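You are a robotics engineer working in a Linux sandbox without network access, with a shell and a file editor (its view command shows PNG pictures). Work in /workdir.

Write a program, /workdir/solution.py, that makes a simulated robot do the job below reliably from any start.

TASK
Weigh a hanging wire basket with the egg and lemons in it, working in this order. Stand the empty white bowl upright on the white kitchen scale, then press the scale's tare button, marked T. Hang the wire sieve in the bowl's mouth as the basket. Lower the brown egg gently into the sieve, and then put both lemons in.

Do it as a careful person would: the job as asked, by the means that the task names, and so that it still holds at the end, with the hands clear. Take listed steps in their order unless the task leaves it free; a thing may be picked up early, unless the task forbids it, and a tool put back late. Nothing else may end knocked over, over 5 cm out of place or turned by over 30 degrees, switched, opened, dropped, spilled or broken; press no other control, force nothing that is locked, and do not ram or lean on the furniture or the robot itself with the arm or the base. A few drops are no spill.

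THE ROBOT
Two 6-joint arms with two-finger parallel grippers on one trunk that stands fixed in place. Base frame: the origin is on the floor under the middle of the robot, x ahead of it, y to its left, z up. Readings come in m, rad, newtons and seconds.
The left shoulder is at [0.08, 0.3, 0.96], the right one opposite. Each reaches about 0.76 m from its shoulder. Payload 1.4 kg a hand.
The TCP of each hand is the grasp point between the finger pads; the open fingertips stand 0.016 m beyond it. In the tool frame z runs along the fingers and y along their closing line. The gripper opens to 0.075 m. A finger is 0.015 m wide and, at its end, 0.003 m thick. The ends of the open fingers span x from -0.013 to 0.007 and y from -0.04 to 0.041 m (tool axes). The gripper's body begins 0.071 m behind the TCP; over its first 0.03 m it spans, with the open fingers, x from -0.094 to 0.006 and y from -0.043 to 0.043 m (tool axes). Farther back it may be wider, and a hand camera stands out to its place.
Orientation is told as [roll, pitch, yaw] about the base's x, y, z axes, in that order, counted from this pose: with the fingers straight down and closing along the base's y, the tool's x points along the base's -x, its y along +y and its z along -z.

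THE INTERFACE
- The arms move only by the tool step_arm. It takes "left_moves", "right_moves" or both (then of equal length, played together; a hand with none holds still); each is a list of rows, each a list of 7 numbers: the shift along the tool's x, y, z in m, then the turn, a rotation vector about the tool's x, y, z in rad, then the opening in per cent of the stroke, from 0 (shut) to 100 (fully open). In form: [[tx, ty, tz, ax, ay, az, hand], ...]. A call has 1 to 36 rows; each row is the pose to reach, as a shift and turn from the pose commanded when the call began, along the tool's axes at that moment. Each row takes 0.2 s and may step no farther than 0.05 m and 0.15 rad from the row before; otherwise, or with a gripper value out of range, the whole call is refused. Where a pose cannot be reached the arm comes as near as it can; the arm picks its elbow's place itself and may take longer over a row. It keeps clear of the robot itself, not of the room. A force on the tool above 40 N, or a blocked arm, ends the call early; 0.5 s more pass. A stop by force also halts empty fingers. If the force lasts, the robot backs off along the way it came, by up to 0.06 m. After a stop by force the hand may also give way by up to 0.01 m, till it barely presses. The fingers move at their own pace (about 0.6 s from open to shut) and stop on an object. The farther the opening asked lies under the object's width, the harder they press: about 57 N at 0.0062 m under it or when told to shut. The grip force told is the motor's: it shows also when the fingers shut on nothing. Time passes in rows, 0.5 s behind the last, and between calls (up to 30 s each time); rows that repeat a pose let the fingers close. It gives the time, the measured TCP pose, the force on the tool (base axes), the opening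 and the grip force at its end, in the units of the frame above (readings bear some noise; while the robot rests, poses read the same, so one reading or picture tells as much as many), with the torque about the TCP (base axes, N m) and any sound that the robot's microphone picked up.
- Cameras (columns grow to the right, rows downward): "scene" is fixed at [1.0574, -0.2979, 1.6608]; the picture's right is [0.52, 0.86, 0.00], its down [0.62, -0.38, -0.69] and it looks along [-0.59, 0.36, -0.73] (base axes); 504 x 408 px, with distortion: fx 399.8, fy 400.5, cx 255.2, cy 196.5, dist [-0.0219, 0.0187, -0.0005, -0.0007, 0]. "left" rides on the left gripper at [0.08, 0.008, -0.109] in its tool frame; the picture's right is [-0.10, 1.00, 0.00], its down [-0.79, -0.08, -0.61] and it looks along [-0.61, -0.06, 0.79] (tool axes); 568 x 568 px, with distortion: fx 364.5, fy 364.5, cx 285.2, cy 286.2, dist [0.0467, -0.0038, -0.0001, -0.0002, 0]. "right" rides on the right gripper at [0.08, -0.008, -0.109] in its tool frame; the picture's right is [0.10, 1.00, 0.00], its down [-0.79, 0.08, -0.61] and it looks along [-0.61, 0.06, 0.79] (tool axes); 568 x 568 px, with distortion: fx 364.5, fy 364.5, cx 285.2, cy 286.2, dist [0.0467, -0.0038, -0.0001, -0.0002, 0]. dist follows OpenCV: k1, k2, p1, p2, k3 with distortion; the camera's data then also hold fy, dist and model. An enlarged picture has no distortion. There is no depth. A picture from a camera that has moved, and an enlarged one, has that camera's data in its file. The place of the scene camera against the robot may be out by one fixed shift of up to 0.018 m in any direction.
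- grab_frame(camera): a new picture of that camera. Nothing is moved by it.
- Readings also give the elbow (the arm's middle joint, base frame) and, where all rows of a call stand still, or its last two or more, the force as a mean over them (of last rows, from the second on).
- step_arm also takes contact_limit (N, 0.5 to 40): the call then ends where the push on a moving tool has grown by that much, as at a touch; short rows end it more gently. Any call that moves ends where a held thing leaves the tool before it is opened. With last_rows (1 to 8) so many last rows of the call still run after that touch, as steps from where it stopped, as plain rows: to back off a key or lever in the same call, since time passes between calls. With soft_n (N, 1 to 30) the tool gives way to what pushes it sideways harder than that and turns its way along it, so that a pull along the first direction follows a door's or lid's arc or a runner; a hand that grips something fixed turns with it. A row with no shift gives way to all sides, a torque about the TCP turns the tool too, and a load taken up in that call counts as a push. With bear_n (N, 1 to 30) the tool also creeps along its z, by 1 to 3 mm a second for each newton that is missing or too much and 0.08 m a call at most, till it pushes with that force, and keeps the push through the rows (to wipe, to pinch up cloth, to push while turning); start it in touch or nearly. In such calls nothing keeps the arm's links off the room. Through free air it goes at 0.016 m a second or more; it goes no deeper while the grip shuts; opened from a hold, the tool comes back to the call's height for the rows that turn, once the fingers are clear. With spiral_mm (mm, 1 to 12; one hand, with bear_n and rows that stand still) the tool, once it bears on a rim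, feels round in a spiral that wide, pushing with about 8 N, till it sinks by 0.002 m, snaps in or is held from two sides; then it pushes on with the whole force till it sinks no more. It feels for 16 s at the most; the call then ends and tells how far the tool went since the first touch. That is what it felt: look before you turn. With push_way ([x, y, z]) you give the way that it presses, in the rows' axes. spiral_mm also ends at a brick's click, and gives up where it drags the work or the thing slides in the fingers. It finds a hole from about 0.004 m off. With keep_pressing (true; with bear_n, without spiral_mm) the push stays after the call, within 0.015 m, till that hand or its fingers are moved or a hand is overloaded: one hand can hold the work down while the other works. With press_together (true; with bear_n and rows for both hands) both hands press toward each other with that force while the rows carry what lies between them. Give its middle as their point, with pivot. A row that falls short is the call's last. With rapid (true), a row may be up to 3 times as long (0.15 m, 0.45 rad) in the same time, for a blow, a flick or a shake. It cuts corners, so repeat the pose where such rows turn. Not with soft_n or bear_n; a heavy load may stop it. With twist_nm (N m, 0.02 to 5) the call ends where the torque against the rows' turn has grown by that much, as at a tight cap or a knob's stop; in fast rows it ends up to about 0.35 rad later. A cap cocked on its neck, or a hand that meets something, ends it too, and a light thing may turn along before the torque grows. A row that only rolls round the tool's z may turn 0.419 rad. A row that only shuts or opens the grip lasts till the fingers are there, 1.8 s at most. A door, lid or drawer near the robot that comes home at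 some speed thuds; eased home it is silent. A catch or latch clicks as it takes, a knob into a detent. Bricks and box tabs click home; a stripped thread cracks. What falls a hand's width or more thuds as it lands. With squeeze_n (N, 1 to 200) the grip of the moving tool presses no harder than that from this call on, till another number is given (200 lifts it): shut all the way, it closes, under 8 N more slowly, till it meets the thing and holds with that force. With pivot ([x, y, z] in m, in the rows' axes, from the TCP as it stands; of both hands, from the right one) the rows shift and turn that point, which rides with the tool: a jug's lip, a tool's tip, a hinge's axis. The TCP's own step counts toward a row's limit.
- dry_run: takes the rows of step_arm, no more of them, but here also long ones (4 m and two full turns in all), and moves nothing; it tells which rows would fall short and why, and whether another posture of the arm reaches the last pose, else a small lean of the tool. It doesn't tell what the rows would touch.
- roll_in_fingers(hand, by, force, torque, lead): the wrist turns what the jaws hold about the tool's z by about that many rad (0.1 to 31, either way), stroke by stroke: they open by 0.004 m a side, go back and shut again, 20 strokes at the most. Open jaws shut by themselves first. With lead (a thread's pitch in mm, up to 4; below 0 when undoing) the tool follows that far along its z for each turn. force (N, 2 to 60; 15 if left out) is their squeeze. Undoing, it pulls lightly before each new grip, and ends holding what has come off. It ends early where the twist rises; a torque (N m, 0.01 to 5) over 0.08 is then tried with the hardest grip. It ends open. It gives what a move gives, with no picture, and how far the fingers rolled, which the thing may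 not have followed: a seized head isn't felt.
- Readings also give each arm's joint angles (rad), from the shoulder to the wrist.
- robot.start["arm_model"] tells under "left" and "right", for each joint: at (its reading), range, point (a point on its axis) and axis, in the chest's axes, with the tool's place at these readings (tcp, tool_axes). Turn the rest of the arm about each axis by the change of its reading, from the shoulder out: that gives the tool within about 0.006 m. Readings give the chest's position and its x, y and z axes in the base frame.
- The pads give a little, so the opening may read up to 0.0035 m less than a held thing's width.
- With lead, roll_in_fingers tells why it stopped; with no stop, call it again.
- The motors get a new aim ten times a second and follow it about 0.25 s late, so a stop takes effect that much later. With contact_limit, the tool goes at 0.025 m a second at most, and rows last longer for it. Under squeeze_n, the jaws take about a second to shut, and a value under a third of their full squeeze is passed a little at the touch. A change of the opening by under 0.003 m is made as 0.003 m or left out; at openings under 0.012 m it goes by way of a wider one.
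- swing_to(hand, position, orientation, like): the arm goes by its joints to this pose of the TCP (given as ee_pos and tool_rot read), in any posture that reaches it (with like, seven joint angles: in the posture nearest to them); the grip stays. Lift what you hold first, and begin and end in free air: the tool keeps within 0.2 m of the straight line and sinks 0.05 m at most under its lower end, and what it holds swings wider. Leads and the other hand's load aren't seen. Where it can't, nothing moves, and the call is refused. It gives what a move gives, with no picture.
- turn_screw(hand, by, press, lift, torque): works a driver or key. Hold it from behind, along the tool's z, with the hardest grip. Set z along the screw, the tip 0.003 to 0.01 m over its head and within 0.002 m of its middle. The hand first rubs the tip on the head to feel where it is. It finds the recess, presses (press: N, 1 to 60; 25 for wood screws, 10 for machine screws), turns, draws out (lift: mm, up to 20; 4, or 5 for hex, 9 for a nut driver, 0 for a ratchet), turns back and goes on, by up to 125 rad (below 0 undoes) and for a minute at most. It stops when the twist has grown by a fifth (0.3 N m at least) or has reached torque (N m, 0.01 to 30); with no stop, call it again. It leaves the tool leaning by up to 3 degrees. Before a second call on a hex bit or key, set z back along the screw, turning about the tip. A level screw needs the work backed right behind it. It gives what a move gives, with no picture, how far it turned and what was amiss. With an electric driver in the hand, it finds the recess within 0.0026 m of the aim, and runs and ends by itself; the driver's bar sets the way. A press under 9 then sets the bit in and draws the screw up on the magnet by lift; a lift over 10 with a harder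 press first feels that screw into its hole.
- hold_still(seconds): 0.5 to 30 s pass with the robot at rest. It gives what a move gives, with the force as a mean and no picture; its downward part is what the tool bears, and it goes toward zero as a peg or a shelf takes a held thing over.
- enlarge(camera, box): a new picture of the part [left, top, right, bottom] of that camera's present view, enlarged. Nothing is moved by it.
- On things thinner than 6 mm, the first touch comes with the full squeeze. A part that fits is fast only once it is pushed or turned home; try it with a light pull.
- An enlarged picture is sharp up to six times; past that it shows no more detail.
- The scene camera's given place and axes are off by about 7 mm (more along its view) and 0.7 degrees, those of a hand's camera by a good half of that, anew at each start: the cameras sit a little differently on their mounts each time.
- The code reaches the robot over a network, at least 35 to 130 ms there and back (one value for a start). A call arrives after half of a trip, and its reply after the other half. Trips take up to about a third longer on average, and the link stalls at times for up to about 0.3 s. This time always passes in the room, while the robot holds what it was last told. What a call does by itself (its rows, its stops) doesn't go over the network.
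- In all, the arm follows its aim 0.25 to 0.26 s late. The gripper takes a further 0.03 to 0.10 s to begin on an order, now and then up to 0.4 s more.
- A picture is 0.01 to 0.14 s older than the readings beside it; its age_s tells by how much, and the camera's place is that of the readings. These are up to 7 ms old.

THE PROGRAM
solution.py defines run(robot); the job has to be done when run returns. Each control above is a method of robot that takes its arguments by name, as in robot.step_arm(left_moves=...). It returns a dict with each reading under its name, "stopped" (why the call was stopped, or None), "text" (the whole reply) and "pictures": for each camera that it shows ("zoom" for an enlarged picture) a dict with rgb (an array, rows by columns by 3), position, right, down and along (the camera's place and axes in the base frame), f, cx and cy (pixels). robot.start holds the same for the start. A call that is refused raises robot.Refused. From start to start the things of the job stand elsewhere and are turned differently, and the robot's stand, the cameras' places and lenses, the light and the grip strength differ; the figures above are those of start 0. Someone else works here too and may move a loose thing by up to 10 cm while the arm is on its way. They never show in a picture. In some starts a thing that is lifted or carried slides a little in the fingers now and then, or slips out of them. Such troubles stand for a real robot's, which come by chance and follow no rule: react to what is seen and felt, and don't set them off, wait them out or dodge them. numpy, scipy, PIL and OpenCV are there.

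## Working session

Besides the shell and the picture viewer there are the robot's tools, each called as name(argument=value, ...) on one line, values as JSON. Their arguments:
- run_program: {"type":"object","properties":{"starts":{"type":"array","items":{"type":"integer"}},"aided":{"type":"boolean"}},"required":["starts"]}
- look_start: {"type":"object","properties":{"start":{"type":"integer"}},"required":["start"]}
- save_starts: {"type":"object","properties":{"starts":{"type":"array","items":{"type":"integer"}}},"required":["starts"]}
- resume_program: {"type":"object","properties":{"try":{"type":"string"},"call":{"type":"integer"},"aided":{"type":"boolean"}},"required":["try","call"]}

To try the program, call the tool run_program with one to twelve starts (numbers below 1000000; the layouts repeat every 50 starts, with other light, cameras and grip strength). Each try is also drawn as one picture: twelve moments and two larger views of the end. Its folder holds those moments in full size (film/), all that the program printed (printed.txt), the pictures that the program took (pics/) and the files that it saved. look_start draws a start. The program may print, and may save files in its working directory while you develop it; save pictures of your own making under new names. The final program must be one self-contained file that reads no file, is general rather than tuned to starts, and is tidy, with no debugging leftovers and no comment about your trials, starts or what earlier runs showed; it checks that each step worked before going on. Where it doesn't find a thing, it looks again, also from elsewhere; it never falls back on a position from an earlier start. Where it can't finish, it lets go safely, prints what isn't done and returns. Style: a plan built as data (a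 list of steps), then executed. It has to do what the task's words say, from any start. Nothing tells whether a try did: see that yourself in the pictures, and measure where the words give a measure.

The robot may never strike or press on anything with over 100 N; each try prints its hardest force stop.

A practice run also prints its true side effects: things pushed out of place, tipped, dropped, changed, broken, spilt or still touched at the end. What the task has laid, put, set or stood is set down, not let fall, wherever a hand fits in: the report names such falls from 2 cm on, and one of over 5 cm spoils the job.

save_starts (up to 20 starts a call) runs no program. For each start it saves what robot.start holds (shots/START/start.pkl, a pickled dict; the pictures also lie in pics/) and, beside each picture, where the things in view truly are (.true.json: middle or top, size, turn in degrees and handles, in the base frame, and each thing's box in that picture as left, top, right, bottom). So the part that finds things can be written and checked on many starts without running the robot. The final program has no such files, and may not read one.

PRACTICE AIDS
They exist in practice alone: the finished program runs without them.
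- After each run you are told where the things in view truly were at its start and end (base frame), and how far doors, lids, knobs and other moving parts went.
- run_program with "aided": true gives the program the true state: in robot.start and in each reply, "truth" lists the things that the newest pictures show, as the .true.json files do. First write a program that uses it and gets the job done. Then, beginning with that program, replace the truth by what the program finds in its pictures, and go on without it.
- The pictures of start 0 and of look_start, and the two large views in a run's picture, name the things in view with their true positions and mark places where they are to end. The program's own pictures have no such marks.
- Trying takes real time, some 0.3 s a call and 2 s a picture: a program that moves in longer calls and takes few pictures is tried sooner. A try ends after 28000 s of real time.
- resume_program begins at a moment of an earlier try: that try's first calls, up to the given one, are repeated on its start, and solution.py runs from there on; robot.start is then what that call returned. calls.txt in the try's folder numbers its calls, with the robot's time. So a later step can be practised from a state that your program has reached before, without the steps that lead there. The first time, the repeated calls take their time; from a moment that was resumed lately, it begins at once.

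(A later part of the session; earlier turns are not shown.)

```bash
cd /workdir && cat src/h_job.py
```

```text
# ---------------------------------------------------------------- the job

IN_HAND = np.array([0.005, 0.002, 0.005, 3 * DEG, 7 * DEG, 3 * DEG])    # how a thing may shift in the fingers
ANY_ROLL, SIDE_ROLLS = (-1.6, 1.6), ((-1.6, -0.5), (0.5, 1.6))         # of a hand that looks down


class Job:
    """The robot's skills for this job, and the tests of whether each part of it holds."""

    def __init__(self, robot):
        self.world = World(robot.start)
        self.eyes = Eyes(robot, self.world)
        self.arms = {side: Arm(robot, self.world, side) for side in SIDES}
        self.random = np.random.default_rng(0)
        self.calibrated = self.tared = self.finished = False
        self.grips = {}                         # the tool's pose at which each thing was picked up
        self.sags = {}                          # how each thing's weight bent the arm, in the thing's frame

    # ---- knowing where things are

    def park(self, but=None):
        for side, arm in self.arms.items():
            if side != but and not arm.load:
                arm.park(self.eyes.overview.told[:3, 3])

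    def view_from_above(self, point, side=None, rolls=ANY_ROLL):
        side = side or min(SIDES, key=lambda side: norm(point - arm_base(side)))
        self.park(but=side)
        self.arms[side].travel(Room(self.world, side).viewpoint(point, rolls))
        return self.eyes.take(side)

    def view_of(self, name, rolls, side=None):
        return self.view_from_above((self.world.pose(name) @ THINGS[name].middle)[:3, 3], side, rolls)

    def carried_by(self, support):
        return [name for name in HANDLING if HANDLING[name].support == support and self.is_placed(name)]

    def lose(self, name):
        """Give up the place of a thing and of all that rests on it."""
        for other in self.carried_by(name):
            self.lose(other)
        self.world.forget(name)

    def check(self, name, hand_view=None, may_be_hidden=True):
        """Look at a thing again. One that is missing has to be searched for."""
        match = self.eyes.look(name, hand_view)
        if not (may_be_hidden if match is None else match > THINGS[name].fair):
            self.lose(name)
            raise Setback(f"the {name} is not where it was")

    def is_covered(self, name):
        """Whether what belongs on a thing lies askew over it, so that its outline can't be made out."""
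        return any(is_near(self.world.pose(other), self.world.pose(name), 0.1, np.inf)
                   for other in HANDLING if HANDLING[other].support == name and not self.is_placed(other))

    def review(self, *names):
        """With the arms out of the way, look again at these things and at all that still wait for their turn."""
        self.park()
        view = self.eyes.take("scene")
        for name in THINGS:
            wanted = name in names or name in HANDLING and not self.is_placed(name)
            if wanted and not self.is_covered(name) and not self.eyes.glance(name, view):
                self.check(name)

    def places(self, name):
        """Where a thing may be, each as a guess, a span around it and the spread of such a pose."""
        shape = THINGS[name]
        standing = shift(*WORK_MIDDLE, COUNTER) @ shape.stance
        places = [(standing, WORK_SPAN, spread_of(0.1, shape.slack, shape.wobble, shape.turn))]
        if name in self.grips:
            fallen = spread_of(0.1, 0.015, 12 * DEG, shape.turn)
            places.append((moved(standing, 0.01 * UP), WORK_SPAN, fallen))
            if HANDLING[name].support in self.world.poses:
                places += [(pose, (0.07, 0.07), fallen) for pose in HANDLING[name].landings(self.world.poses)]
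        return places

    def lookouts(self):
        """Views of the worktop: the scene camera's, then the hands' from several places, never twice the same."""
        self.park()
        yield self.eyes.take("scene")
        for spot in block((-0.45, -0.55, 0), (0.45, 0.55, 0), (2, 4, 1))[:, :2]:
            spot = WORK_MIDDLE + (spot + self.random.uniform(-0.15, 0.15, 2)) * WORK_SPAN
            yield self.view_from_above(np.r_[spot, COUNTER])

    def hints(self, view, name, count=4):
        """The likeliest places of a thing in a view, each as a pose and its spread."""
        sightings = [(sighting, spread) for guess, span, spread in self.places(name)
                     for sighting in self.eyes.search(view, name, guess, span, spread)]
        hints = []
        for sighting, spread in sorted(sightings, key=lambda pair: -pair[0].match):
            if not any(is_near(sighting.guess, pose, 0.05, np.inf) for pose, _ in hints):
                hints.append((sighting.guess, spread))
        return hints[:count]

    def is_confirmed(self, name):
        """Follow up a hint with an enlarged picture and, if that leaves doubt, with a hand's pictures."""
        shape, eyes = THINGS[name], self.eyes
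        match, pose = eyes.look(name), self.world.pose(name)
        if match is not None and match < shape.faint + 0.15:
            return False
        if (match or 0) > shape.sure + 0.08 and eyes.is_steep(eyes.overview, name, pose):
            return True
        for rolls in (ANY_ROLL, *SIDE_ROLLS):
            sighting = eyes.nearby(name, self.view_of(name, rolls))
            if not sighting or sighting.match < shape.fair:
                break
            seconded = (match or 0) > shape.sure and is_near(sighting.guess, pose, 0.05, np.inf)
            if sighting.shown > shape.whole and (seconded or sighting.match > shape.sure):
                eyes.accept(name, sighting)
                return True
            eyes.put(name, sighting.guess, self.world.spreads[name])
        return False

    def find(self, name):
        for view in self.lookouts():
            for guess, spread in self.hints(view, name):
                self.eyes.put(name, guess, spread)
                if self.is_confirmed(name):
                    return
                self.world.forget(name)
        raise Setback(f"the {name} is nowhere to be seen")

    def survey(self):
        """Find what is missing. The first time, let each hand look at the scale to calibrate its arm."""
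        for name in THINGS:
            if name not in self.world.poses:
                self.find(name)
                if name in self.grips:
                    for rolls in SIDE_ROLLS:
                        self.check(name, self.view_of(name, rolls))
        if not self.calibrated:
            for side in SIDES:
                for roll in (-1.1, 0, 1.1):
                    view = self.view_of("scale", (roll, roll), side)
                    self.check("scale", view)
                    for name in HANDLING:
                        self.eyes.glance(name, view)
            self.calibrated = True

    def knows_all(self):
        return self.calibrated and len(self.world.poses) == len(THINGS)

    # ---- moving things

    def cheapest(self, plan):
        """The arm that can do something best, with its plan; the other one is parked."""
        plans = {side: plan(Room(self.world, side)) for side in SIDES}
        side = min(plans, key=lambda side: plans[side].price)
        if plans[side].price > FAULT:
            raise Setback("neither arm can get there")
        self.park(but=side)
        return self.arms[side], plans[side]

    def close_in(self, arm, name, holds):
        """Take the tool through poses given in a thing's frame, checking at each that the thing has stayed."""
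        for hold, tolerance in holds:
            before = self.world.pose(name)
            arm.settle(before @ hold, tolerance)
            self.check(name, self.eyes.take(arm.side))
            if not is_near(before, self.world.pose(name), 0.012, 20 * DEG):
                raise Setback(f"the {name} has moved")

    def reach_for(self, name):
        """Put the open fingers of the better arm around a thing, following it if it is moved meanwhile."""
        arm, grasp = self.cheapest(lambda room: choose_grasp(room, name))
        world, handling = self.world, grasp.handling
        arm.set_fingers(handling.opening)
        for _ in range(4):
            arm.travel(handling.hover(grasp.tool))
            self.check(name, self.eyes.take(arm.side))
            grasp = handling.plan_grasp(Room(world, arm.side), name, grasp)
            if grasp.price < FAULT and is_near(handling.hover(grasp.tool), arm.tool, 0.02, 20 * DEG):
                hold = inverse(world.pose(name)) @ grasp.tool
                arm.settle(handling.hover(grasp.tool), 0.005, tries=1)
                self.close_in(arm, name, [(drawn_back(hold, 0.035), 0.003)])
                arm.slide(drawn_back(world.pose(name) @ hold, 0.012))
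                self.close_in(arm, name, [(hold, 0.0015)])
                return arm
            if grasp.price > FAULT:
                break
        raise Setback(f"there is no free grip on the {name}")

    def pick_up(self, arm, name):
        world, handling = self.world, HANDLING[name]
        world.origins[name], self.grips[name], self.finished = world.pose(name), arm.tool, False
        arm.set_fingers(0, rows=8, squeeze_n=handling.squeeze)
        if not handling.widths[0] < world.openings[arm.side] < handling.widths[1]:
            raise Setback(f"the fingers have missed the {name}")
        self.eyes.put(name, world.pose(name), IN_HAND, arm.side)
        self.tared &= name != "bowl"
        hold, lifted = inverse(world.poses[name]), moved(arm.tool, handling.rise * UP)
        arm.slide(lifted)
        self.sags[name] = both(world.pose(name)).T @ gap(arm.tool, lifted)
        arm.settle(lifted, 0.004, tries=1)
        self.check_hold(arm)
        if (inverse(world.poses[name]) - hold)[2, 3] > 0.008:
            raise Setback(f"the {name} has slid toward the fingertips")

    def check_hold(self, arm):
        """Make sure that a thing is still in the fingers, and measure how it sits there. Gives the hand's view."""
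        name, view = arm.load, self.eyes.take(arm.side)
        if not HANDLING[name].widths[0] < self.world.openings[arm.side] < HANDLING[name].widths[1]:
            raise Setback(f"the {name} has slipped")
        self.eyes.put(name, self.world.pose(name), IN_HAND, arm.side)
        self.eyes.look(name, view)
        return view

    def carry(self, arm):
        """Bring a thing over its support, following that if it is moved meanwhile. Gives the delivery."""
        world, name, plan = self.world, arm.load, None
        handling = HANDLING[name]
        for _ in range(4):
            earlier, plan = plan, handling.plan_delivery(Room(world, arm.side), name, world.poses[name], plan)
            if plan.price > FAULT:
                break
            if earlier and is_near(plan.over, arm.tool, 0.02, 15 * DEG):
                return plan
            arm.travel(plan.over)
            view = self.check_hold(arm)
            self.check(handling.support, view)
            for other in self.carried_by(handling.support):
                self.eyes.look(other, view)
        raise Setback(f"there is no free way to the {handling.support}")

    def lower(self, arm, over, down):
        """Bring a held thing down, minding how it sits in the fingers just before it lands."""
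        name = arm.load
        goal = down @ self.world.poses[name]
        arm.settle(over, 0.004, tries=2)
        arm.slide(between(over, down, 0.7))
        self.check_hold(arm)
        arm.settle(moved(HANDLING[name].corrected(down, goal, self.world.poses[name]), 0.001 * UP), 0.002, tries=2)

    def let_go(self, arm, over):
        """Hand a thing's weight over to what is under it, open the fingers and draw the hand out."""
        name, pose = arm.load, self.world.pose(arm.load)
        handling = HANDLING[name]
        arm.slide(nudged(moved(arm.tool, -0.001 * UP), handling.unloading * both(pose) @ self.sags[name]))
        self.eyes.put(name, pose, handling.landing)
        arm.opening = self.world.openings[arm.side]
        arm.set_fingers(handling.released(name), rows=6)
        arm.slide(drawn_back(arm.tool, 0.06) if handling.keeps_stance else over)
        arm.rise(CLUTTER + 0.02)
        arm.set_fingers(STROKE)

    def inspect(self, arm, name):
        """See from above where a thing has come to rest, and where it has pushed its neighbours."""
        world, handling = self.world, HANDLING[name]
        seat = handling.seat(world.poses)
        view = self.view_from_above(seat[:3, 3] + 0.02 * UP, arm.side)
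        if not handling.keeps_stance:
            self.check(handling.support, view)
            self.eyes.put(name, moved(world.pose(name), UP * (seat - world.pose(name))[2, 3]), handling.landing)
        self.check(name, view, may_be_hidden=False)
        for other in self.carried_by(handling.support):
            if other != name:
                self.eyes.look(other, view)

    def put(self, name):
        """Move a thing onto its support, and see that it stays there."""
        self.review(HANDLING[name].support)
        if self.is_placed(name):
            return
        arm = self.reach_for(name)
        self.pick_up(arm, name)
        plan = self.carry(arm)
        self.lower(arm, plan.over, plan.down)
        self.let_go(arm, plan.over)
        self.inspect(arm, name)

    def is_placed(self, name):
        resting = {other for other, holder in self.world.holders.items() if not holder}
        return {name, HANDLING[name].support} <= resting and HANDLING[name].is_seated(self.world.poses, name)

    # ---- the scale

    def tare(self):
        """Press the tare button until it clicks, and see that the display goes back to zero."""
        world, eyes = self.world, self.eyes
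        self.review("scale", "bowl")
        if not self.is_placed("bowl"):
            return
        arm, press = self.cheapest(plan_press)
        hold = inverse(world.pose("scale")) @ press.tool
        arm.travel(drawn_back(press.tool, 0.07))
        arm.set_fingers(0, squeeze_n=20)
        self.close_in(arm, "scale", [(drawn_back(hold, 0.07), 0.01), (drawn_back(moved(hold, 0.02 * UP), 0.02), 0.004),
                                     (moved(hold, 0.02 * UP), 0.003)])
        ready = moved(world.pose("scale") @ hold, 0.006 * UP)
        arm.settle(ready)
        for depth in (0.01, *[0.005] * 8):
            arm.slide(moved(arm.tool, -depth * UP))
            if "click" in arm.heard:
                break
        arm.settle(moved(ready, 0.02 * UP), 0.005, tries=3)
        arm.slide(drawn_back(arm.tool, 0.05))
        arm.set_fingers(STROKE)
        digits = eyes.digits(eyes.take(arm.side))
        arm.rise(CLUTTER + 0.02)
        if digits is None:
            digits = eyes.digits(self.view_from_above((world.pose("scale") @ SCALE.display)[:3, 3], arm.side, (0, 0)))
        if digits != 1:
            raise Setback("the display has not gone back to zero")
        self.tared = True

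    def is_tared(self):
        return self.tared

    # ---- beginning, ending and getting out of trouble

    def clear_hand(self, arm):
        """Put back what a hand still holds, or else open it and draw it out from among the things."""
        world, name = self.world, arm.load
        if name and world.openings[arm.side] > 0.0015:
            down = HANDLING[name].corrected(self.grips[name], world.origins[name], world.poses[name])
            over = moved(down, HANDLING[name].rise * UP)
            arm.slide(moved(arm.tool, 0.02 * UP))
            arm.travel(over)
            arm.settle(down, 0.002, tries=2)
            self.let_go(arm, over)
            world.forget(name)
        else:
            world.forget(name)
            arm.opening = world.openings[arm.side]
            arm.set_fingers(min(arm.opening + 0.02, STROKE))
            arm.slide(drawn_back(arm.tool, 0.04))
            arm.rise(CLUTTER + 0.02)
            arm.set_fingers(STROKE)

    def clear_hands(self):
        for arm in self.arms.values():
            if not arm.is_free:
                self.clear_hand(arm)

    def are_hands_free(self):
        return all(arm.is_free for arm in self.arms.values())

    def finish(self):
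        self.review("sieve")
        self.finished = True

    def is_finished(self):
        return self.finished


Step = namedtuple("Step", "words tries do holds things")

PLAN = [
    Step("bring the empty hands above the things", 16, Job.clear_hands, Job.are_hands_free, ()),
    Step("find the things", 8, Job.survey, Job.knows_all, ()),
    Step("stand the bowl on the scale", 5, Job.put, Job.is_placed, ("bowl",)),
    Step("press the tare button", 5, Job.tare, Job.is_tared, ()),
    Step("hang the sieve in the bowl", 5, Job.put, Job.is_placed, ("sieve",)),
    Step("lower the egg into the sieve", 5, Job.put, Job.is_placed, ("egg",)),
    Step("put the first lemon in", 5, Job.put, Job.is_placed, ("first lemon",)),
    Step("put the second lemon in", 5, Job.put, Job.is_placed, ("second lemon",)),
    Step("draw back and look the result over", 5, Job.finish, Job.is_finished, ()),
]


def run(robot):
    """Always do the first step of the plan that does not hold, until all hold or one has failed too often."""
    job, tried = Job(robot), Counter()
    while True:
        undone = [step for step in PLAN if not step.holds(job, *step.things)]
        if not undone or tried[undone[0]] == undone[0].tries:
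            break
        step = undone[0]
        tried[step] += 1
        print(step.words)
        try:
            step.do(job, *step.things)
        except Setback as setback:
            print("setback:", setback)
    with suppress(Setback):
        job.clear_hands()
        job.park()
    print("not done: " + "; ".join(step.words for step in undone) if undone else "all done")
```

```bash
cd /workdir && cat src/f_planner.py
```

```text
# ---------------------------------------------------------------- planning

FAULT = 1000                                    # the cost of a pose that is out of reach or collides
CLUTTER = COUNTER + 0.13                        # other things may stand this high, away from the known ones


def lack(value, wanted, unit):
    """The cost of a value that falls short."""
    return (np.maximum(wanted - value, 0) / unit) ** 2


def best_of(cost, ranges, rounds=16, count=160, first=None):
    """The values within ranges that cost least, and their cost, by differential evolution."""
    random, (low, high) = np.random.default_rng(0), np.transpose(ranges)
    samples = random.uniform(low, high, (5 * count, len(low)))
    if first is not None:
        samples[0] = first
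    kept, costs = samples[:0], np.zeros(0)
    for _ in range(rounds):
        kept, costs = np.r_[kept, samples], np.r_[costs, cost(*samples.T)]
        order = np.argsort(costs)[:count // 8]
        kept, costs = kept[order], costs[order]
        one, two, three = kept[random.integers(len(kept), size=(3, count))]
        jitter = random.normal(size=one.shape) * (high - low) * random.choice((0.003, 0.02, 0.1), (count, 1))
        samples = np.clip(one + 0.6 * (two - three) + jitter * (random.random(one.shape) < 0.5), low, high)
    return kept[0], costs[0]


def between(start, end, share):
    """A pose part of the way from one to another nearby."""
    pose = start + share * (end - start)
    pose[..., :3, :3] /= norm(pose[..., :3, :3], axis=-2, keepdims=True)
    return pose


def heading_to(side, point):
    return np.arctan2(*(point - arm_base(side))[1::-1])


def drawn_back(tool, length):
    return tool @ shift(z=-length)


class Room:
    """The obstacles as they stand now, as one arm has to mind them."""

    def __init__(self, world, side):
        self.side, self.offset = side, world.offset(side)
        self.poses = {name: world.pose(name) for name in world.poses if not world.holders[name]}
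        self.has_strays = bool(world.origins.keys() - world.poses.keys())       # these may lie on top of others
        self.open_ground = [(pose @ shift(along), radius)
                            for name, pose in (*self.poses.items(), *world.origins.items())
                            for along, radius in THINGS[name].free]

    def clearances(self, pose, body, without=()):
        """How far a body at each of these poses is from the worktop's clutter, and from each thing."""
        points, radii = place(np.float32(pose), np.float32(body[:, :3])), np.float32(body[:, 3])

        def aside(thing):
            return np.hypot(points[..., 0] - np.float32(thing[0, 3]), points[..., 1] - np.float32(thing[1, 3]))

        outside = np.full(points.shape[:-1], np.inf)
        for middle, radius in self.open_ground:
            outside = np.minimum(outside, aside(middle) - radius)
        gaps = [points[..., 2] - np.interp(outside, (0, 0.04), (COUNTER, CLUTTER))]
        for name, thing in self.poses.items():
            if name not in without:
                close = aside(thing) < THINGS[name].size * 1.4 + 0.06
                gaps.append(np.full(close.shape, 0.1))
                gaps[-1][close] = THINGS[name].distance(place(np.float32(inverse(thing)), points[close]))
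        return np.array([(distances - radii).min(-1) for distances in gaps])

    def clearance(self, pose, body, without=()):
        return self.clearances(pose, body, without).min(0)

    def crowding(self, pose, body, wanted=0.012, without=()):
        clear = self.clearance(pose, body, without)
        return lack(clear, wanted, 0.004) + lack(clear, 0.005, 0.0015) + FAULT * (clear < 0.001) * (1 - 50 * clear)

    def strain(self, pose):
        """The cost of reaching these tool poses."""
        joints, stretch = joints_for(self.side, pose)
        joints = joints - self.offset
        spare = np.minimum(joints - JOINT_LOW, JOINT_HIGH - joints)[..., (0, 1, 3, 4, 5)].min(-1)
        beyond = np.maximum(0.005 - stretch, 0) * 50 + np.maximum(0.04 - spare, 0) * 5
        return lack(stretch, 0.025, 0.01) + lack(spare, 0.2, 0.1) + FAULT * (beyond > 0) * (1 + beyond)

    def path(self, start, end, hand, load=None):
        """Joint angles on a way that arches over whatever is between. A load is (pose in the tool, shape)."""
        share, tested = np.linspace(0, 1, 41)[:, None], np.r_[1, 2:39:2, 39]
        arch, skew = np.sin(np.pi * share), np.sin(2 * np.pi * share)

        def ways(*bends):
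            bends = np.transpose(bends)[..., None, :]
            return start + share * (end - start) + arch * bends[..., :6] + skew * bends[..., 6:]

        def clearances(tools):
            clear = self.clearances(tools, hand)
            return np.concatenate([clear, self.clearances(tools @ load[0], load[1].body)]) if load else clear

        ends = tool_at(self.side, np.array([start, end]))
        first, last = clearances(ends).T[:, :, None, None]
        run = share[tested, 0] * norm(gap(*ends) * spread_of(1, 1, 0.15, 0.15))

        def margin(slope, most):
            """Each clearance may begin and end as small as it is at the way's ends."""
            return np.minimum(np.minimum(first + slope * run, last + slope * run[::-1]), most)

        def cost(*bends):
            joints = ways(*bends)[..., tested, :]
            tools = tool_at(self.side, joints)
            clear = clearances(tools)
            total = (lack(clear, margin(0.4, 0.04), 0.006) + FAULT * (clear < margin(0.1, 0.014) - 0.004)).sum(0)
            total += lack(np.minimum(joints - JOINT_LOW, JOINT_HIGH - joints).min(-1), 0.05, 0.01)
            total += lack(joints[..., 2], 0.3, 0.05) + lack(tools[..., 0, 3], 0.2, 0.02)
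            if load and not isinstance(load[1], Fruit):
                total += lack(-tilt_of(tools @ load[0]), -20 * DEG, 5 * DEG)
            return total.sum(-1) + 10 * np.square(bends).sum(0)

        bends = np.zeros(12)
        if cost(*bends[:, None]) > 0.5:
            bends, price = best_of(cost, [(-0.7, 0.7)] * 6 + [(-0.25, 0.25)] * 6, 18, 64, first=bends)
            if price > FAULT:
                raise Setback("no free way for the arm")
        return ways(*bends)

    def viewpoint(self, point, rolls):
        """A tool pose, high above everything, from which the hand's camera looks down on a point."""
        hand, height = hand_body(STROKE), CLUTTER + (0.07 if self.has_strays else 0.02)

        def tool(turn, tilt, roll, far):
            aim = pointing(heading_to(self.side, point) + turn, tilt) @ spin(Z, roll)
            return shift(*point) @ aim @ shift(0.36 * far - 0.08, 0, 0.11 - far)

        def cost(turn, tilt, roll, far):
            pose = tool(turn, tilt, roll, far)
            lowest = place(pose, hand[:, :3])[..., 2].min(-1)
            slant = np.pi - tilt_of(pose @ spin(Y, -0.35))
            return (self.strain(pose) + self.crowding(pose, hand, 0.04) + lack(lowest, height, 0.005)
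                    + (far / 0.2) ** 2 + 6 * slant ** 2 + 2 * turn ** 2)

        return tool(*best_of(cost, [(-0.6, 0.6), (0, 1.3), rolls, (0.28, 0.5)], 8, 80)[0])


Grasp = namedtuple("Grasp", "tool price values handling")
Delivery = namedtuple("Delivery", "over down price values")
Press = namedtuple("Press", "tool price")


class Handling:
    """How a kind of thing is gripped, and how it is brought onto its support.

    grasp and delivery turn batches of values, taken from their ranges, into tool poses and a cost.
    """
    perch, rise = 0.0, 0.03
    unloading = 0.6                             # the share of the arm's sag that is taken back before letting go

    def hover(self, grasp):
        """Where the hand stops to look before it goes in."""
        return moved(drawn_back(grasp, 0.07), self.perch * UP)

    def corrected(self, down, goal, held):
        """The set-down pose that brings a thing to its goal as it sits in the fingers now."""
        return goal @ inverse(held) if self.keeps_stance else moved(down, (goal - down @ held)[:3, 3])

    def taking(self, room, name, values):
        pose = room.poses[name]
        grasp, cost = self.grasp(pose, *values)
        hand, hover = hand_body(self.opening), self.hover(grasp)
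        cost = cost + room.strain(grasp) + room.strain(hover) + room.strain(moved(grasp, self.rise * UP))
        cost += (norm(grasp[..., :3, 3] - arm_base(room.side), axis=-1) / 0.22) ** 2
        cost += room.crowding(grasp, hand, 0.008) + room.crowding(drawn_back(grasp, 0.02), hand, 0.008)
        return grasp, cost + room.crowding(hover, hand)

    def giving(self, room, name, held, values):
        over, down, cost = self.delivery(room, name, held, *values)
        hand = hand_body(self.released(name))
        cost = cost + room.strain(over) + room.strain(down)
        for tool in (over, between(over, down, 0.5), down):
            cost += room.crowding(tool, hand, without=[name])
        return over, down, cost

    def plan_grasp(self, room, name, earlier=None):
        """The best grasp from which the thing can also be set down; if there is an earlier one, like that."""
        count = len(self.grasp_ranges)

        def cost(*values):
            grasp, total = self.taking(room, name, values[:count])
            if earlier:
                total += 2 * norm(grasp - earlier.tool, axis=(-1, -2))
            if self.keeps_stance:
                total += self.giving(room, name, inverse(grasp) @ room.poses[name], values[count:])[2]
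            return total

        ranges = self.grasp_ranges + self.delivery_ranges * self.keeps_stance
        values, price = best_of(cost, ranges, first=earlier and earlier.values)
        grasp = self.grasp(room.poses[name], *values[:count])[0]
        if not self.keeps_stance and not earlier and price < FAULT:
            price += self.plan_delivery(room, name, inverse(grasp) @ room.poses[name]).price
        return Grasp(grasp, price, values, self)

    def plan_delivery(self, room, name, held, earlier=None):
        """The tool's best poses over the support and at the set-down; if there are earlier ones, like those."""
        def cost(*values):
            over, _, total = self.giving(room, name, held, values)
            return total + 3 * norm(over - earlier.over, axis=(-1, -2)) if earlier else total

        rounds = 5 * len(self.delivery_ranges) + 3
        values = best_of(cost, self.delivery_ranges, rounds, first=earlier and earlier.values)[0]
        return Delivery(*self.giving(room, name, held, values), values)

    def landings(self, poses):
        """How the thing may lie if it has fallen onto its support."""
        return [self.seat(poses)]

    def is_seated(self, poses, name):
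        """Whether the thing rests on its support as it should."""
        offset = (poses[name] - self.seat(poses))[:3, 3]
        across, up, tilt = self.tolerances
        return norm(offset[:2]) < across and abs(offset[2]) < up and tilt_of(poses[name]) <= tilt


class BowlHandling(Handling):
    """The bowl is pinched by its rim and stood on the scale's pan; on a distant scale, a little toward the robot."""
    support, keeps_stance = "scale", True
    opening, squeeze, widths, perch = 0.044, 200, (0.002, 0.017), 0.07
    tolerances, landing = (0.036, 0.007, 6 * DEG), spread_of(0.1, 0.001, 0.5 * DEG, BOWL.turn)
    grasp_ranges = [(-np.pi, np.pi), (-0.3, 1.1), (-1, 1)]
    delivery_ranges = [(-np.pi, np.pi), (-0.016, 0.016), (-0.012, 0.012), (-0.15, 0.15)]

    def released(self, name):
        return 0.03

    def seat(self, poses):
        return poses["scale"] @ SCALE.pan

    def grasp(self, pose, around, tilt, way):
        wall = pose @ spin(Z, around) @ shift(0.0698, 0, 0.054) @ spin(Y, 14 * DEG)
        return wall @ pointing(np.sign(way) * np.pi / 2, tilt), 2 * tilt ** 2

    def delivery(self, room, name, held, turn, x, y, lean):
        level = self.seat(room.poses) @ shift(x, y, 0.032 * np.abs(lean)) @ spin(Z, turn)
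        goal = level @ moved(inverse(held), -inverse(held)[..., :3, 3]) @ spin(Y, lean) @ moved(held, -held[..., :3, 3])
        down = goal @ inverse(held)
        cost = (x ** 2 + y ** 2) / 0.008 ** 2 + lack(0.55 - goal[..., 0, 3], 0, 0.014) + (lean / 0.015) ** 2
        cost += room.crowding(moved(goal, 0.005 * UP), BOWL.body, without=[name, "scale"])
        return moved(down, 0.02 * UP), down, cost


class SieveHandling(Handling):
    """The sieve is pinched across its handle and hung in the bowl's mouth."""
    support, keeps_stance = "bowl", True
    opening, squeeze, widths = 0.052, 200, (0.002, 0.034)
    tolerances, landing = (0.025, 0.015, 18 * DEG), spread_of(0.06, 0.005, 6 * DEG, SIEVE.turn)
    grasp_ranges = [(-0.2, -0.125), (-0.3, 1.1)]
    delivery_ranges = [(-np.pi, np.pi), (-0.2, 0.05), (-0.45, 0.0)]
    hanging = 0.036                             # the height of its bottom over the bowl's foot
    swivel = 0.072                              # and of the point about which it turns there, over its bottom

    def released(self, name):
        return 0.05

    def seat(self, poses):
        return moved(poses["bowl"], self.hanging * UP)

    def swivelled(self, poses, turn):
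        return shift(*self.seat(poses)[:3, 3] + self.swivel * UP) @ turn @ shift(z=-self.swivel)

    def landings(self, poses):
        tips = np.r_[[(0, 0, 0)], ring(15 * DEG, count=7)[:-1], ring(29 * DEG, count=13)[:-1]]
        return self.swivelled(poses, spin(Y, tips[:, 0]) @ spin(X, tips[:, 1]))

    def grasp(self, pose, along, tilt):
        grasp = pose @ shift(along, 0, SIEVE.height) @ pointing(0, tilt) @ shift(0.005, 0, 0.007)
        return grasp, ((along + 0.14) / 0.02) ** 2 + (tilt - 0.5) ** 2 * 4

    def delivery(self, room, name, held, turn, lean, more_lean):
        goal, raised = (self.swivelled(room.poses, spin(Z, turn) @ spin(Y, lean + more)) for more in (0, more_lean))
        cost = 6 * turn ** 2 + (lean / 0.03) ** 2 + (more_lean / 0.2) ** 2
        for other, pose in room.poses.items():
            if isinstance(THINGS[other], Fruit):
                above = shift(*pose[:2, 3], self.seat(room.poses)[2, 3] + SIEVE.height)
                cost = cost + lack(SIEVE.distance((inverse(goal) @ above)[..., :3, 3]), 0.08, 0.02)
        return moved(raised, 0.11 * UP) @ inverse(held), goal @ inverse(held), cost


class SieveRimHandling(SieveHandling):
    """Where its handle is hard to get at, the sieve is pinched by its rim."""
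    grasp_ranges, perch = BowlHandling.grasp_ranges, BowlHandling.perch
    reluctance = 12                             # the cost of not taking it by the handle

    def grasp(self, pose, around, tilt, way):
        wall = pose @ spin(Z, around) @ shift(0.081, 0, 0.069) @ spin(Y, 19 * DEG)
        return wall @ pointing(np.sign(way) * np.pi / 2, tilt), 2 * tilt ** 2 + self.reluctance


class FruitHandling(Handling):
    """An egg or a lemon is gripped across its width, and let go low in the basket, leaving room for the next."""
    support, keeps_stance = "sieve", False
    opening, unloading = STROKE, 0.3
    tolerances, landing = (0.07, 0.06, np.pi), spread_of(0.03, 0.006, 20 * DEG, Fruit.turn)
    grasp_ranges = [(-1, 1), (-0.3, 0.3), (-0.7, 0.7), (-0.9, 1.1), (-0.003, 0.008)]
    delivery_ranges = [(-0.05, 0.05), (-0.05, 0.05), (0.022, 0.12), (-0.7, 0.7), (0.1, 1.25), (-0.8, 0.8),
                       (-0.01, 0.07), (-0.1, 0.45)]

    def __init__(self, shape, squeeze, care=500, sparing=0.0):
        self.shape, self.squeeze = shape, squeeze
        self.care = care                        # the cost of each metre of height at which it is let go
        self.sparing = sparing                  # the height that it may give for each metre off the basket's middle
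        self.widths = (2 * shape.radius - 0.011, 2 * shape.radius + 0.009)

    def released(self, name):
        return 2 * self.shape.radius + 0.008

    def seat(self, poses):
        return poses["sieve"] @ shift(z=self.shape.radius + 0.008)

    def grasp(self, pose, way, skew, bank, tilt, depth):
        axis = shift(*pose[:3, 3]) @ spin(Z, yaw_of(pose) + np.pi * (way < 0) + skew)
        grasp = axis @ spin(X, bank) @ pointing(0, tilt) @ shift(0.005 - 0.3 * depth, 0, -depth)
        return grasp, (skew / 0.1) ** 2 + (bank / 0.3) ** 2 + 4 * (tilt - 0.35) ** 2 + ((depth + 0.003) / 0.008) ** 2

    def delivery(self, room, name, held, x, y, z, turn, tilt, roll, back, more_tilt):
        sieve = room.poses["sieve"]
        heading = heading_to(room.side, sieve[:3, 3]) + turn
        middle, grip = (sieve @ shift(x, y, z))[..., :3, 3], spin(Z, roll) @ shift(*-held[:3, 3])
        down = moved(pointing(heading, tilt) @ grip, middle)
        high = np.maximum(sieve[2, 3] + SIEVE.height + self.shape.size + 0.005 - middle[..., 2], 0.03)
        way = np.stack([-back * np.cos(heading), -back * np.sin(heading), high], -1)
        over = moved(pointing(heading, tilt + more_tilt) @ grip, middle + way)
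        cost = self.care * (z - self.sparing * np.hypot(x, y)) + lack(-z, -0.07, 0.005) + 2 * more_tilt ** 2 + roll ** 2
        for share, wanted in ((0, 0.015), (0.25, 0.012), (0.5, 0.008), (0.75, 0.004), (1, 0.002)):
            clear = room.clearance(between(over, down, share) @ held, self.shape.body, [name])
            cost = cost + lack(clear, wanted, wanted / 3)
        return over, down, cost


HANDLING = {"bowl": BowlHandling(), "sieve": SieveHandling(),
            "egg": FruitHandling(EGG, squeeze=12, care=1500, sparing=0.3),
            "first lemon": FruitHandling(LEMON, squeeze=25), "second lemon": FruitHandling(LEMON, squeeze=25)}
SECOND_CHOICE = {"sieve": SieveRimHandling()}


def choose_grasp(room, name):
    """The cheapest of all the ways to grip a thing."""
    grasps = [handling.plan_grasp(room, name) for handling in (HANDLING[name], SECOND_CHOICE.get(name)) if handling]
    return min(grasps, key=lambda grasp: grasp.price)


def plan_press(room):
    """The pose of the shut hand with its lowest corner on the tare button, and its cost."""
    button, hand = (room.poses["scale"] @ SCALE.button)[:3, 3], hand_body(0)

    def tool(turn, tilt):
        return shift(*button) @ pointing(heading_to(room.side, button) + turn, tilt) @ shift(-0.005, 0, -0.016)

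    def cost(turn, tilt):
        pose = tool(turn, tilt)
        return (room.strain(moved(pose, 0.02 * UP)) + room.strain(drawn_back(pose, 0.07)) + turn ** 2 + 3 * tilt ** 2
                + room.crowding(moved(pose, 0.012 * UP), hand) + room.crowding(pose, hand, without=["scale"])
                + room.crowding(drawn_back(pose, 0.07), hand_body(STROKE)))

    values, price = best_of(cost, [(-0.8, 0.8), (0.2, 1.0)], 8, 80)
    return Press(tool(*values), price)
```

```bash
cd /workdir && cat src/g_arm.py; cat dev/mk.sh; cat dev/shots.py; ls dev runs | head -80
```

```text
# ---------------------------------------------------------------- moving

FREE, CARRYING, CLOSE = 0.04, 0.028, 0.012      # the longest step of a row


class Arm:
    """One arm. Each move is asked for as a step from where the arm has got to, so that its lag drops out."""

    def __init__(self, robot, world, side):
        self.robot, self.world, self.side = robot, world, side
        self.opening = STROKE
        self.parked = False
        self.heard = ""                         # during the last call

    @property
    def tool(self):
        return self.world.tool(self.side)

    @property
    def load(self):
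        """The name of what the hand holds."""
        return next((name for name, holder in self.world.holders.items() if holder == self.side), None)

    @property
    def is_free(self):
        """Whether the hand is empty, open and above everything."""
        return not self.load and self.opening == STROKE and self.tool[2, 3] > CLUTTER

    def play(self, steps, openings, **options):
        """One call of step_arm."""
        per_cent = np.clip(100 * openings / STROKE, 0, 100)
        rows = np.c_[steps[:, :3, 3], Rotation.from_matrix(steps[:, :3, :3]).as_rotvec(), per_cent]
        try:
            reply = self.robot.step_arm(**{self.side + "_moves": rows.tolist()}, **options)
        except self.robot.Refused as refusal:
            raise Setback(f"a move of the {self.side} arm was refused: {refusal}") from None
        self.world.note(reply)
        self.opening, self.parked = openings[-1], False
        self.heard = str(reply.get("heard", ""))
        if reply["stopped"]:
            if "left the tool" in reply["stopped"]:
                self.world.forget(self.load)
            raise Setback(f"the {self.side} arm stopped: {reply['stopped']}")

    def follow(self, way, pace):
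        """Go along a list of true joint angles, easing in and out."""
        way = way - self.world.offset(self.side)
        steps = np.diff(tool_at(self.side, way), axis=0)
        lengths = np.maximum(norm(steps[:, :3, 3], axis=1) / pace, norm(steps[:, :3, :3], axis=(1, 2)) / 0.19)
        run = np.r_[0, np.cumsum(lengths + 1e-9)]
        count = int(1.35 * run[-1]) + 1
        share = np.arange(count + 1) / count
        marks = run[-1] * (share - 0.33 * np.sin(2 * np.pi * share) / (2 * np.pi))
        tools = tool_at(self.side, np.transpose([np.interp(marks, run, column) for column in way.T]))
        for first in range(0, count, 36):
            steps = inverse(tools[first]) @ tools[first + 1:first + 37]
            self.play(steps, np.full(len(steps), self.opening))

    def slide(self, goal, pace=CLOSE):
        """Go straight to a pose."""
        start = self.tool
        line = np.array([nudged(start, share * gap(goal, start)) for share in np.linspace(0, 1, 9)])
        self.follow(joints_for(self.side, line)[0], pace)

    def settle(self, goal, tolerance=0.0015, tries=4):
        """Go straight to a pose, and on until the readings agree with it."""
        for _ in range(tries):
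            miss = gap(goal, self.tool)
            if norm(miss[:3]) < tolerance and norm(miss[3:]) < 10 * tolerance:
                break
            self.slide(goal)

    def travel(self, goal):
        """Go to a pose by a way that is clear of everything."""
        load = self.load and (self.world.poses[self.load], THINGS[self.load])
        way = Room(self.world, self.side).path(self.world.joints(self.side), joints_for(self.side, goal)[0],
                                               hand_body(self.world.openings[self.side]), load)
        self.follow(way, CARRYING if load else FREE)

    def set_fingers(self, opening, rows=3, **options):
        openings = np.r_[np.linspace(self.opening, opening, rows + 1)[1:], opening]
        self.play(np.tile(np.eye(4), (rows + 1, 1, 1)), openings, **options)

    def rise(self, height):
        """Lift the hand until no part of it is below a height, drawing it in or leaning it as the arm needs."""
        goal = moved(self.tool, UP * max(height - place(self.tool, hand_body(STROKE)[:, :3])[:, 2].min(), 0))
        outward, sideways = spin(Z, heading_to(self.side, goal[:3, 3]))[:3, :2].T
        for _ in range(20):
            joints, stretch = joints_for(self.side, goal)
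            cramped = joints[3] > JOINT_HIGH[3] - 0.12
            goal = nudged(goal, np.r_[-0.005 * outward * (stretch < 0.012), -2 * DEG * sideways * cramped])
        if not is_near(goal, self.tool, 0.003, 1):
            self.slide(goal, CARRYING)

    def park(self, eye, swings=(20, 45, 70, 95)):
        """Fold the arm up at the side, at the swing where it hides least of the worktop from an eye."""
        if self.parked:
            return
        middle, span = np.r_[WORK_MIDDLE, COUNTER], np.r_[WORK_SPAN, 0] * 0.8
        sights = eye + np.linspace(0, 1, 25)[:, None, None] * (block(middle - span, middle + span, (6, 9, 1)) - eye)

        def posture(swing):
            return np.array([swing * DEG * SIDES[self.side], -0.45, 1.55, 1.4, 0, 0])

        def hidden(swing):
            spots = np.array([frame[:3, 3] for frame in links(self.side, posture(swing))[1:]])
            spots = np.r_[spots, (spots[1:] + spots[:-1]) / 2]
            return (norm(sights[:, :, None] - spots, axis=-1).min((0, 2)) < 0.09).sum() + swing / 30

        self.travel(tool_at(self.side, posture(min(swings, key=hidden))))
        self.parked = True
#!/bin/bash
cd /workdir; cat src/*.py > dev/main.py
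if [ "$1" = final ]; then cp dev/main.py solution.py; else cat dev/main.py dev/hooks.py dev/fault_hook.py > solution.py; fi
python3 -m py_compile solution.py && wc -l solution.py
import build;M=build.load()
from main import *
import pickle,lib,glob,sys
from mont import mont
np.set_printoptions(suppress=True,linewidth=170,precision=1)
def load(run):
    p=sorted(glob.glob(f'/workdir/runs/{run}*/shots.pkl'))[-1];return pickle.load(open(p,'rb'))
def setup(sh):
    W=World.__new__(World);W.__dict__.update(pickle.loads(pickle.dumps(sh['world'])))
    E=Eyes.__new__(Eyes);E.world=W;E.whites=dict(sh['whites']);E.known_to_scene=set();E.robot=None
    E.overview=View('scene',dict(sh['picture'],f=1),np.ones(3))
    return W,E,E.view(sh['source'],sh['picture'])
def drawn(sh,mask=True):
    W,E,v=setup(sh);im=lib.bgr(v.picture['rgb'])
    if mask:
        cs,_=cv2.findContours(v.hidden,cv2.RETR_LIST,cv2.CHAIN_APPROX_NONE);cv2.drawContours(im,cs,-1,(255,128,0),1)
    seen={}
    for f in sh['fits']:seen[(f['name'],tuple((f['relative'][:3,3]*200).round()))]=f
    for f in seen.values():
        s=THINGS[f['name']];lib.draw(im,v.pixels(place(f['relative'],s.outline(inverse(f['relative'])[:3,3])[0][:,2])),(0,255,0) if f['match']>.6 else (0,0,255),1)
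    return im,f"{sh['source'][0]}{sh['call']} "+' '.join(f"{f['name'][:3]} {f['shown']:.2f}/{f['match']:.2f}" for f in list(seen.values())[:3])
if __name__=='__main__':
    S={s['call']:s for s in load(sys.argv[1])};cols=int(sys.argv[2]);sc=float(sys.argv[3])
    o=[drawn(S[int(c)]) for c in sys.argv[4:]]
    mont([a for a,b in o],'/workdir/view/a.png',cols,sc,[b for a,b in o])
dev:
V.pkl
__pycache__
build.py
col.py
dg.py
ends.py
events.py
fault_hook.py
faults.py
final_v1.py
fing.py
fing2.py
fit0.py
fit1.py
geo0.py
geo1.py
geo2.py
geo3.py
hooks.py
lg.sh
lib.py
main.py
mk.sh
mkset.py
mont.py
shots.py
sub.py
t_all.py
t_bench.py
t_chan.py
t_disp.py
t_egg.py
t_find.py
t_held.py
t_look.py
t_mc.py
t_mc2.py
t_moved.py
t_par.py
t_path.py
t_plan.py
t_plan2.py
t_rank.py
t_rank2.py
t_refit.py
t_replay.py
t_rest.py
t_rim.py
t_scan.py
t_scan2.py
t_side.py
t_sv.py
t_z.py
tt.py

runs:
002_start0
003_start0
004_start0
004_start13
004_start3
005_start0
006_start0
007_start0
008_start0
009_start0
010_start1
010_start2
011_start0
011_start1
011_start3
012_start10
012_start2
012_start4
012_start5
012_start6
012_start7
012_start8
012_start9
```

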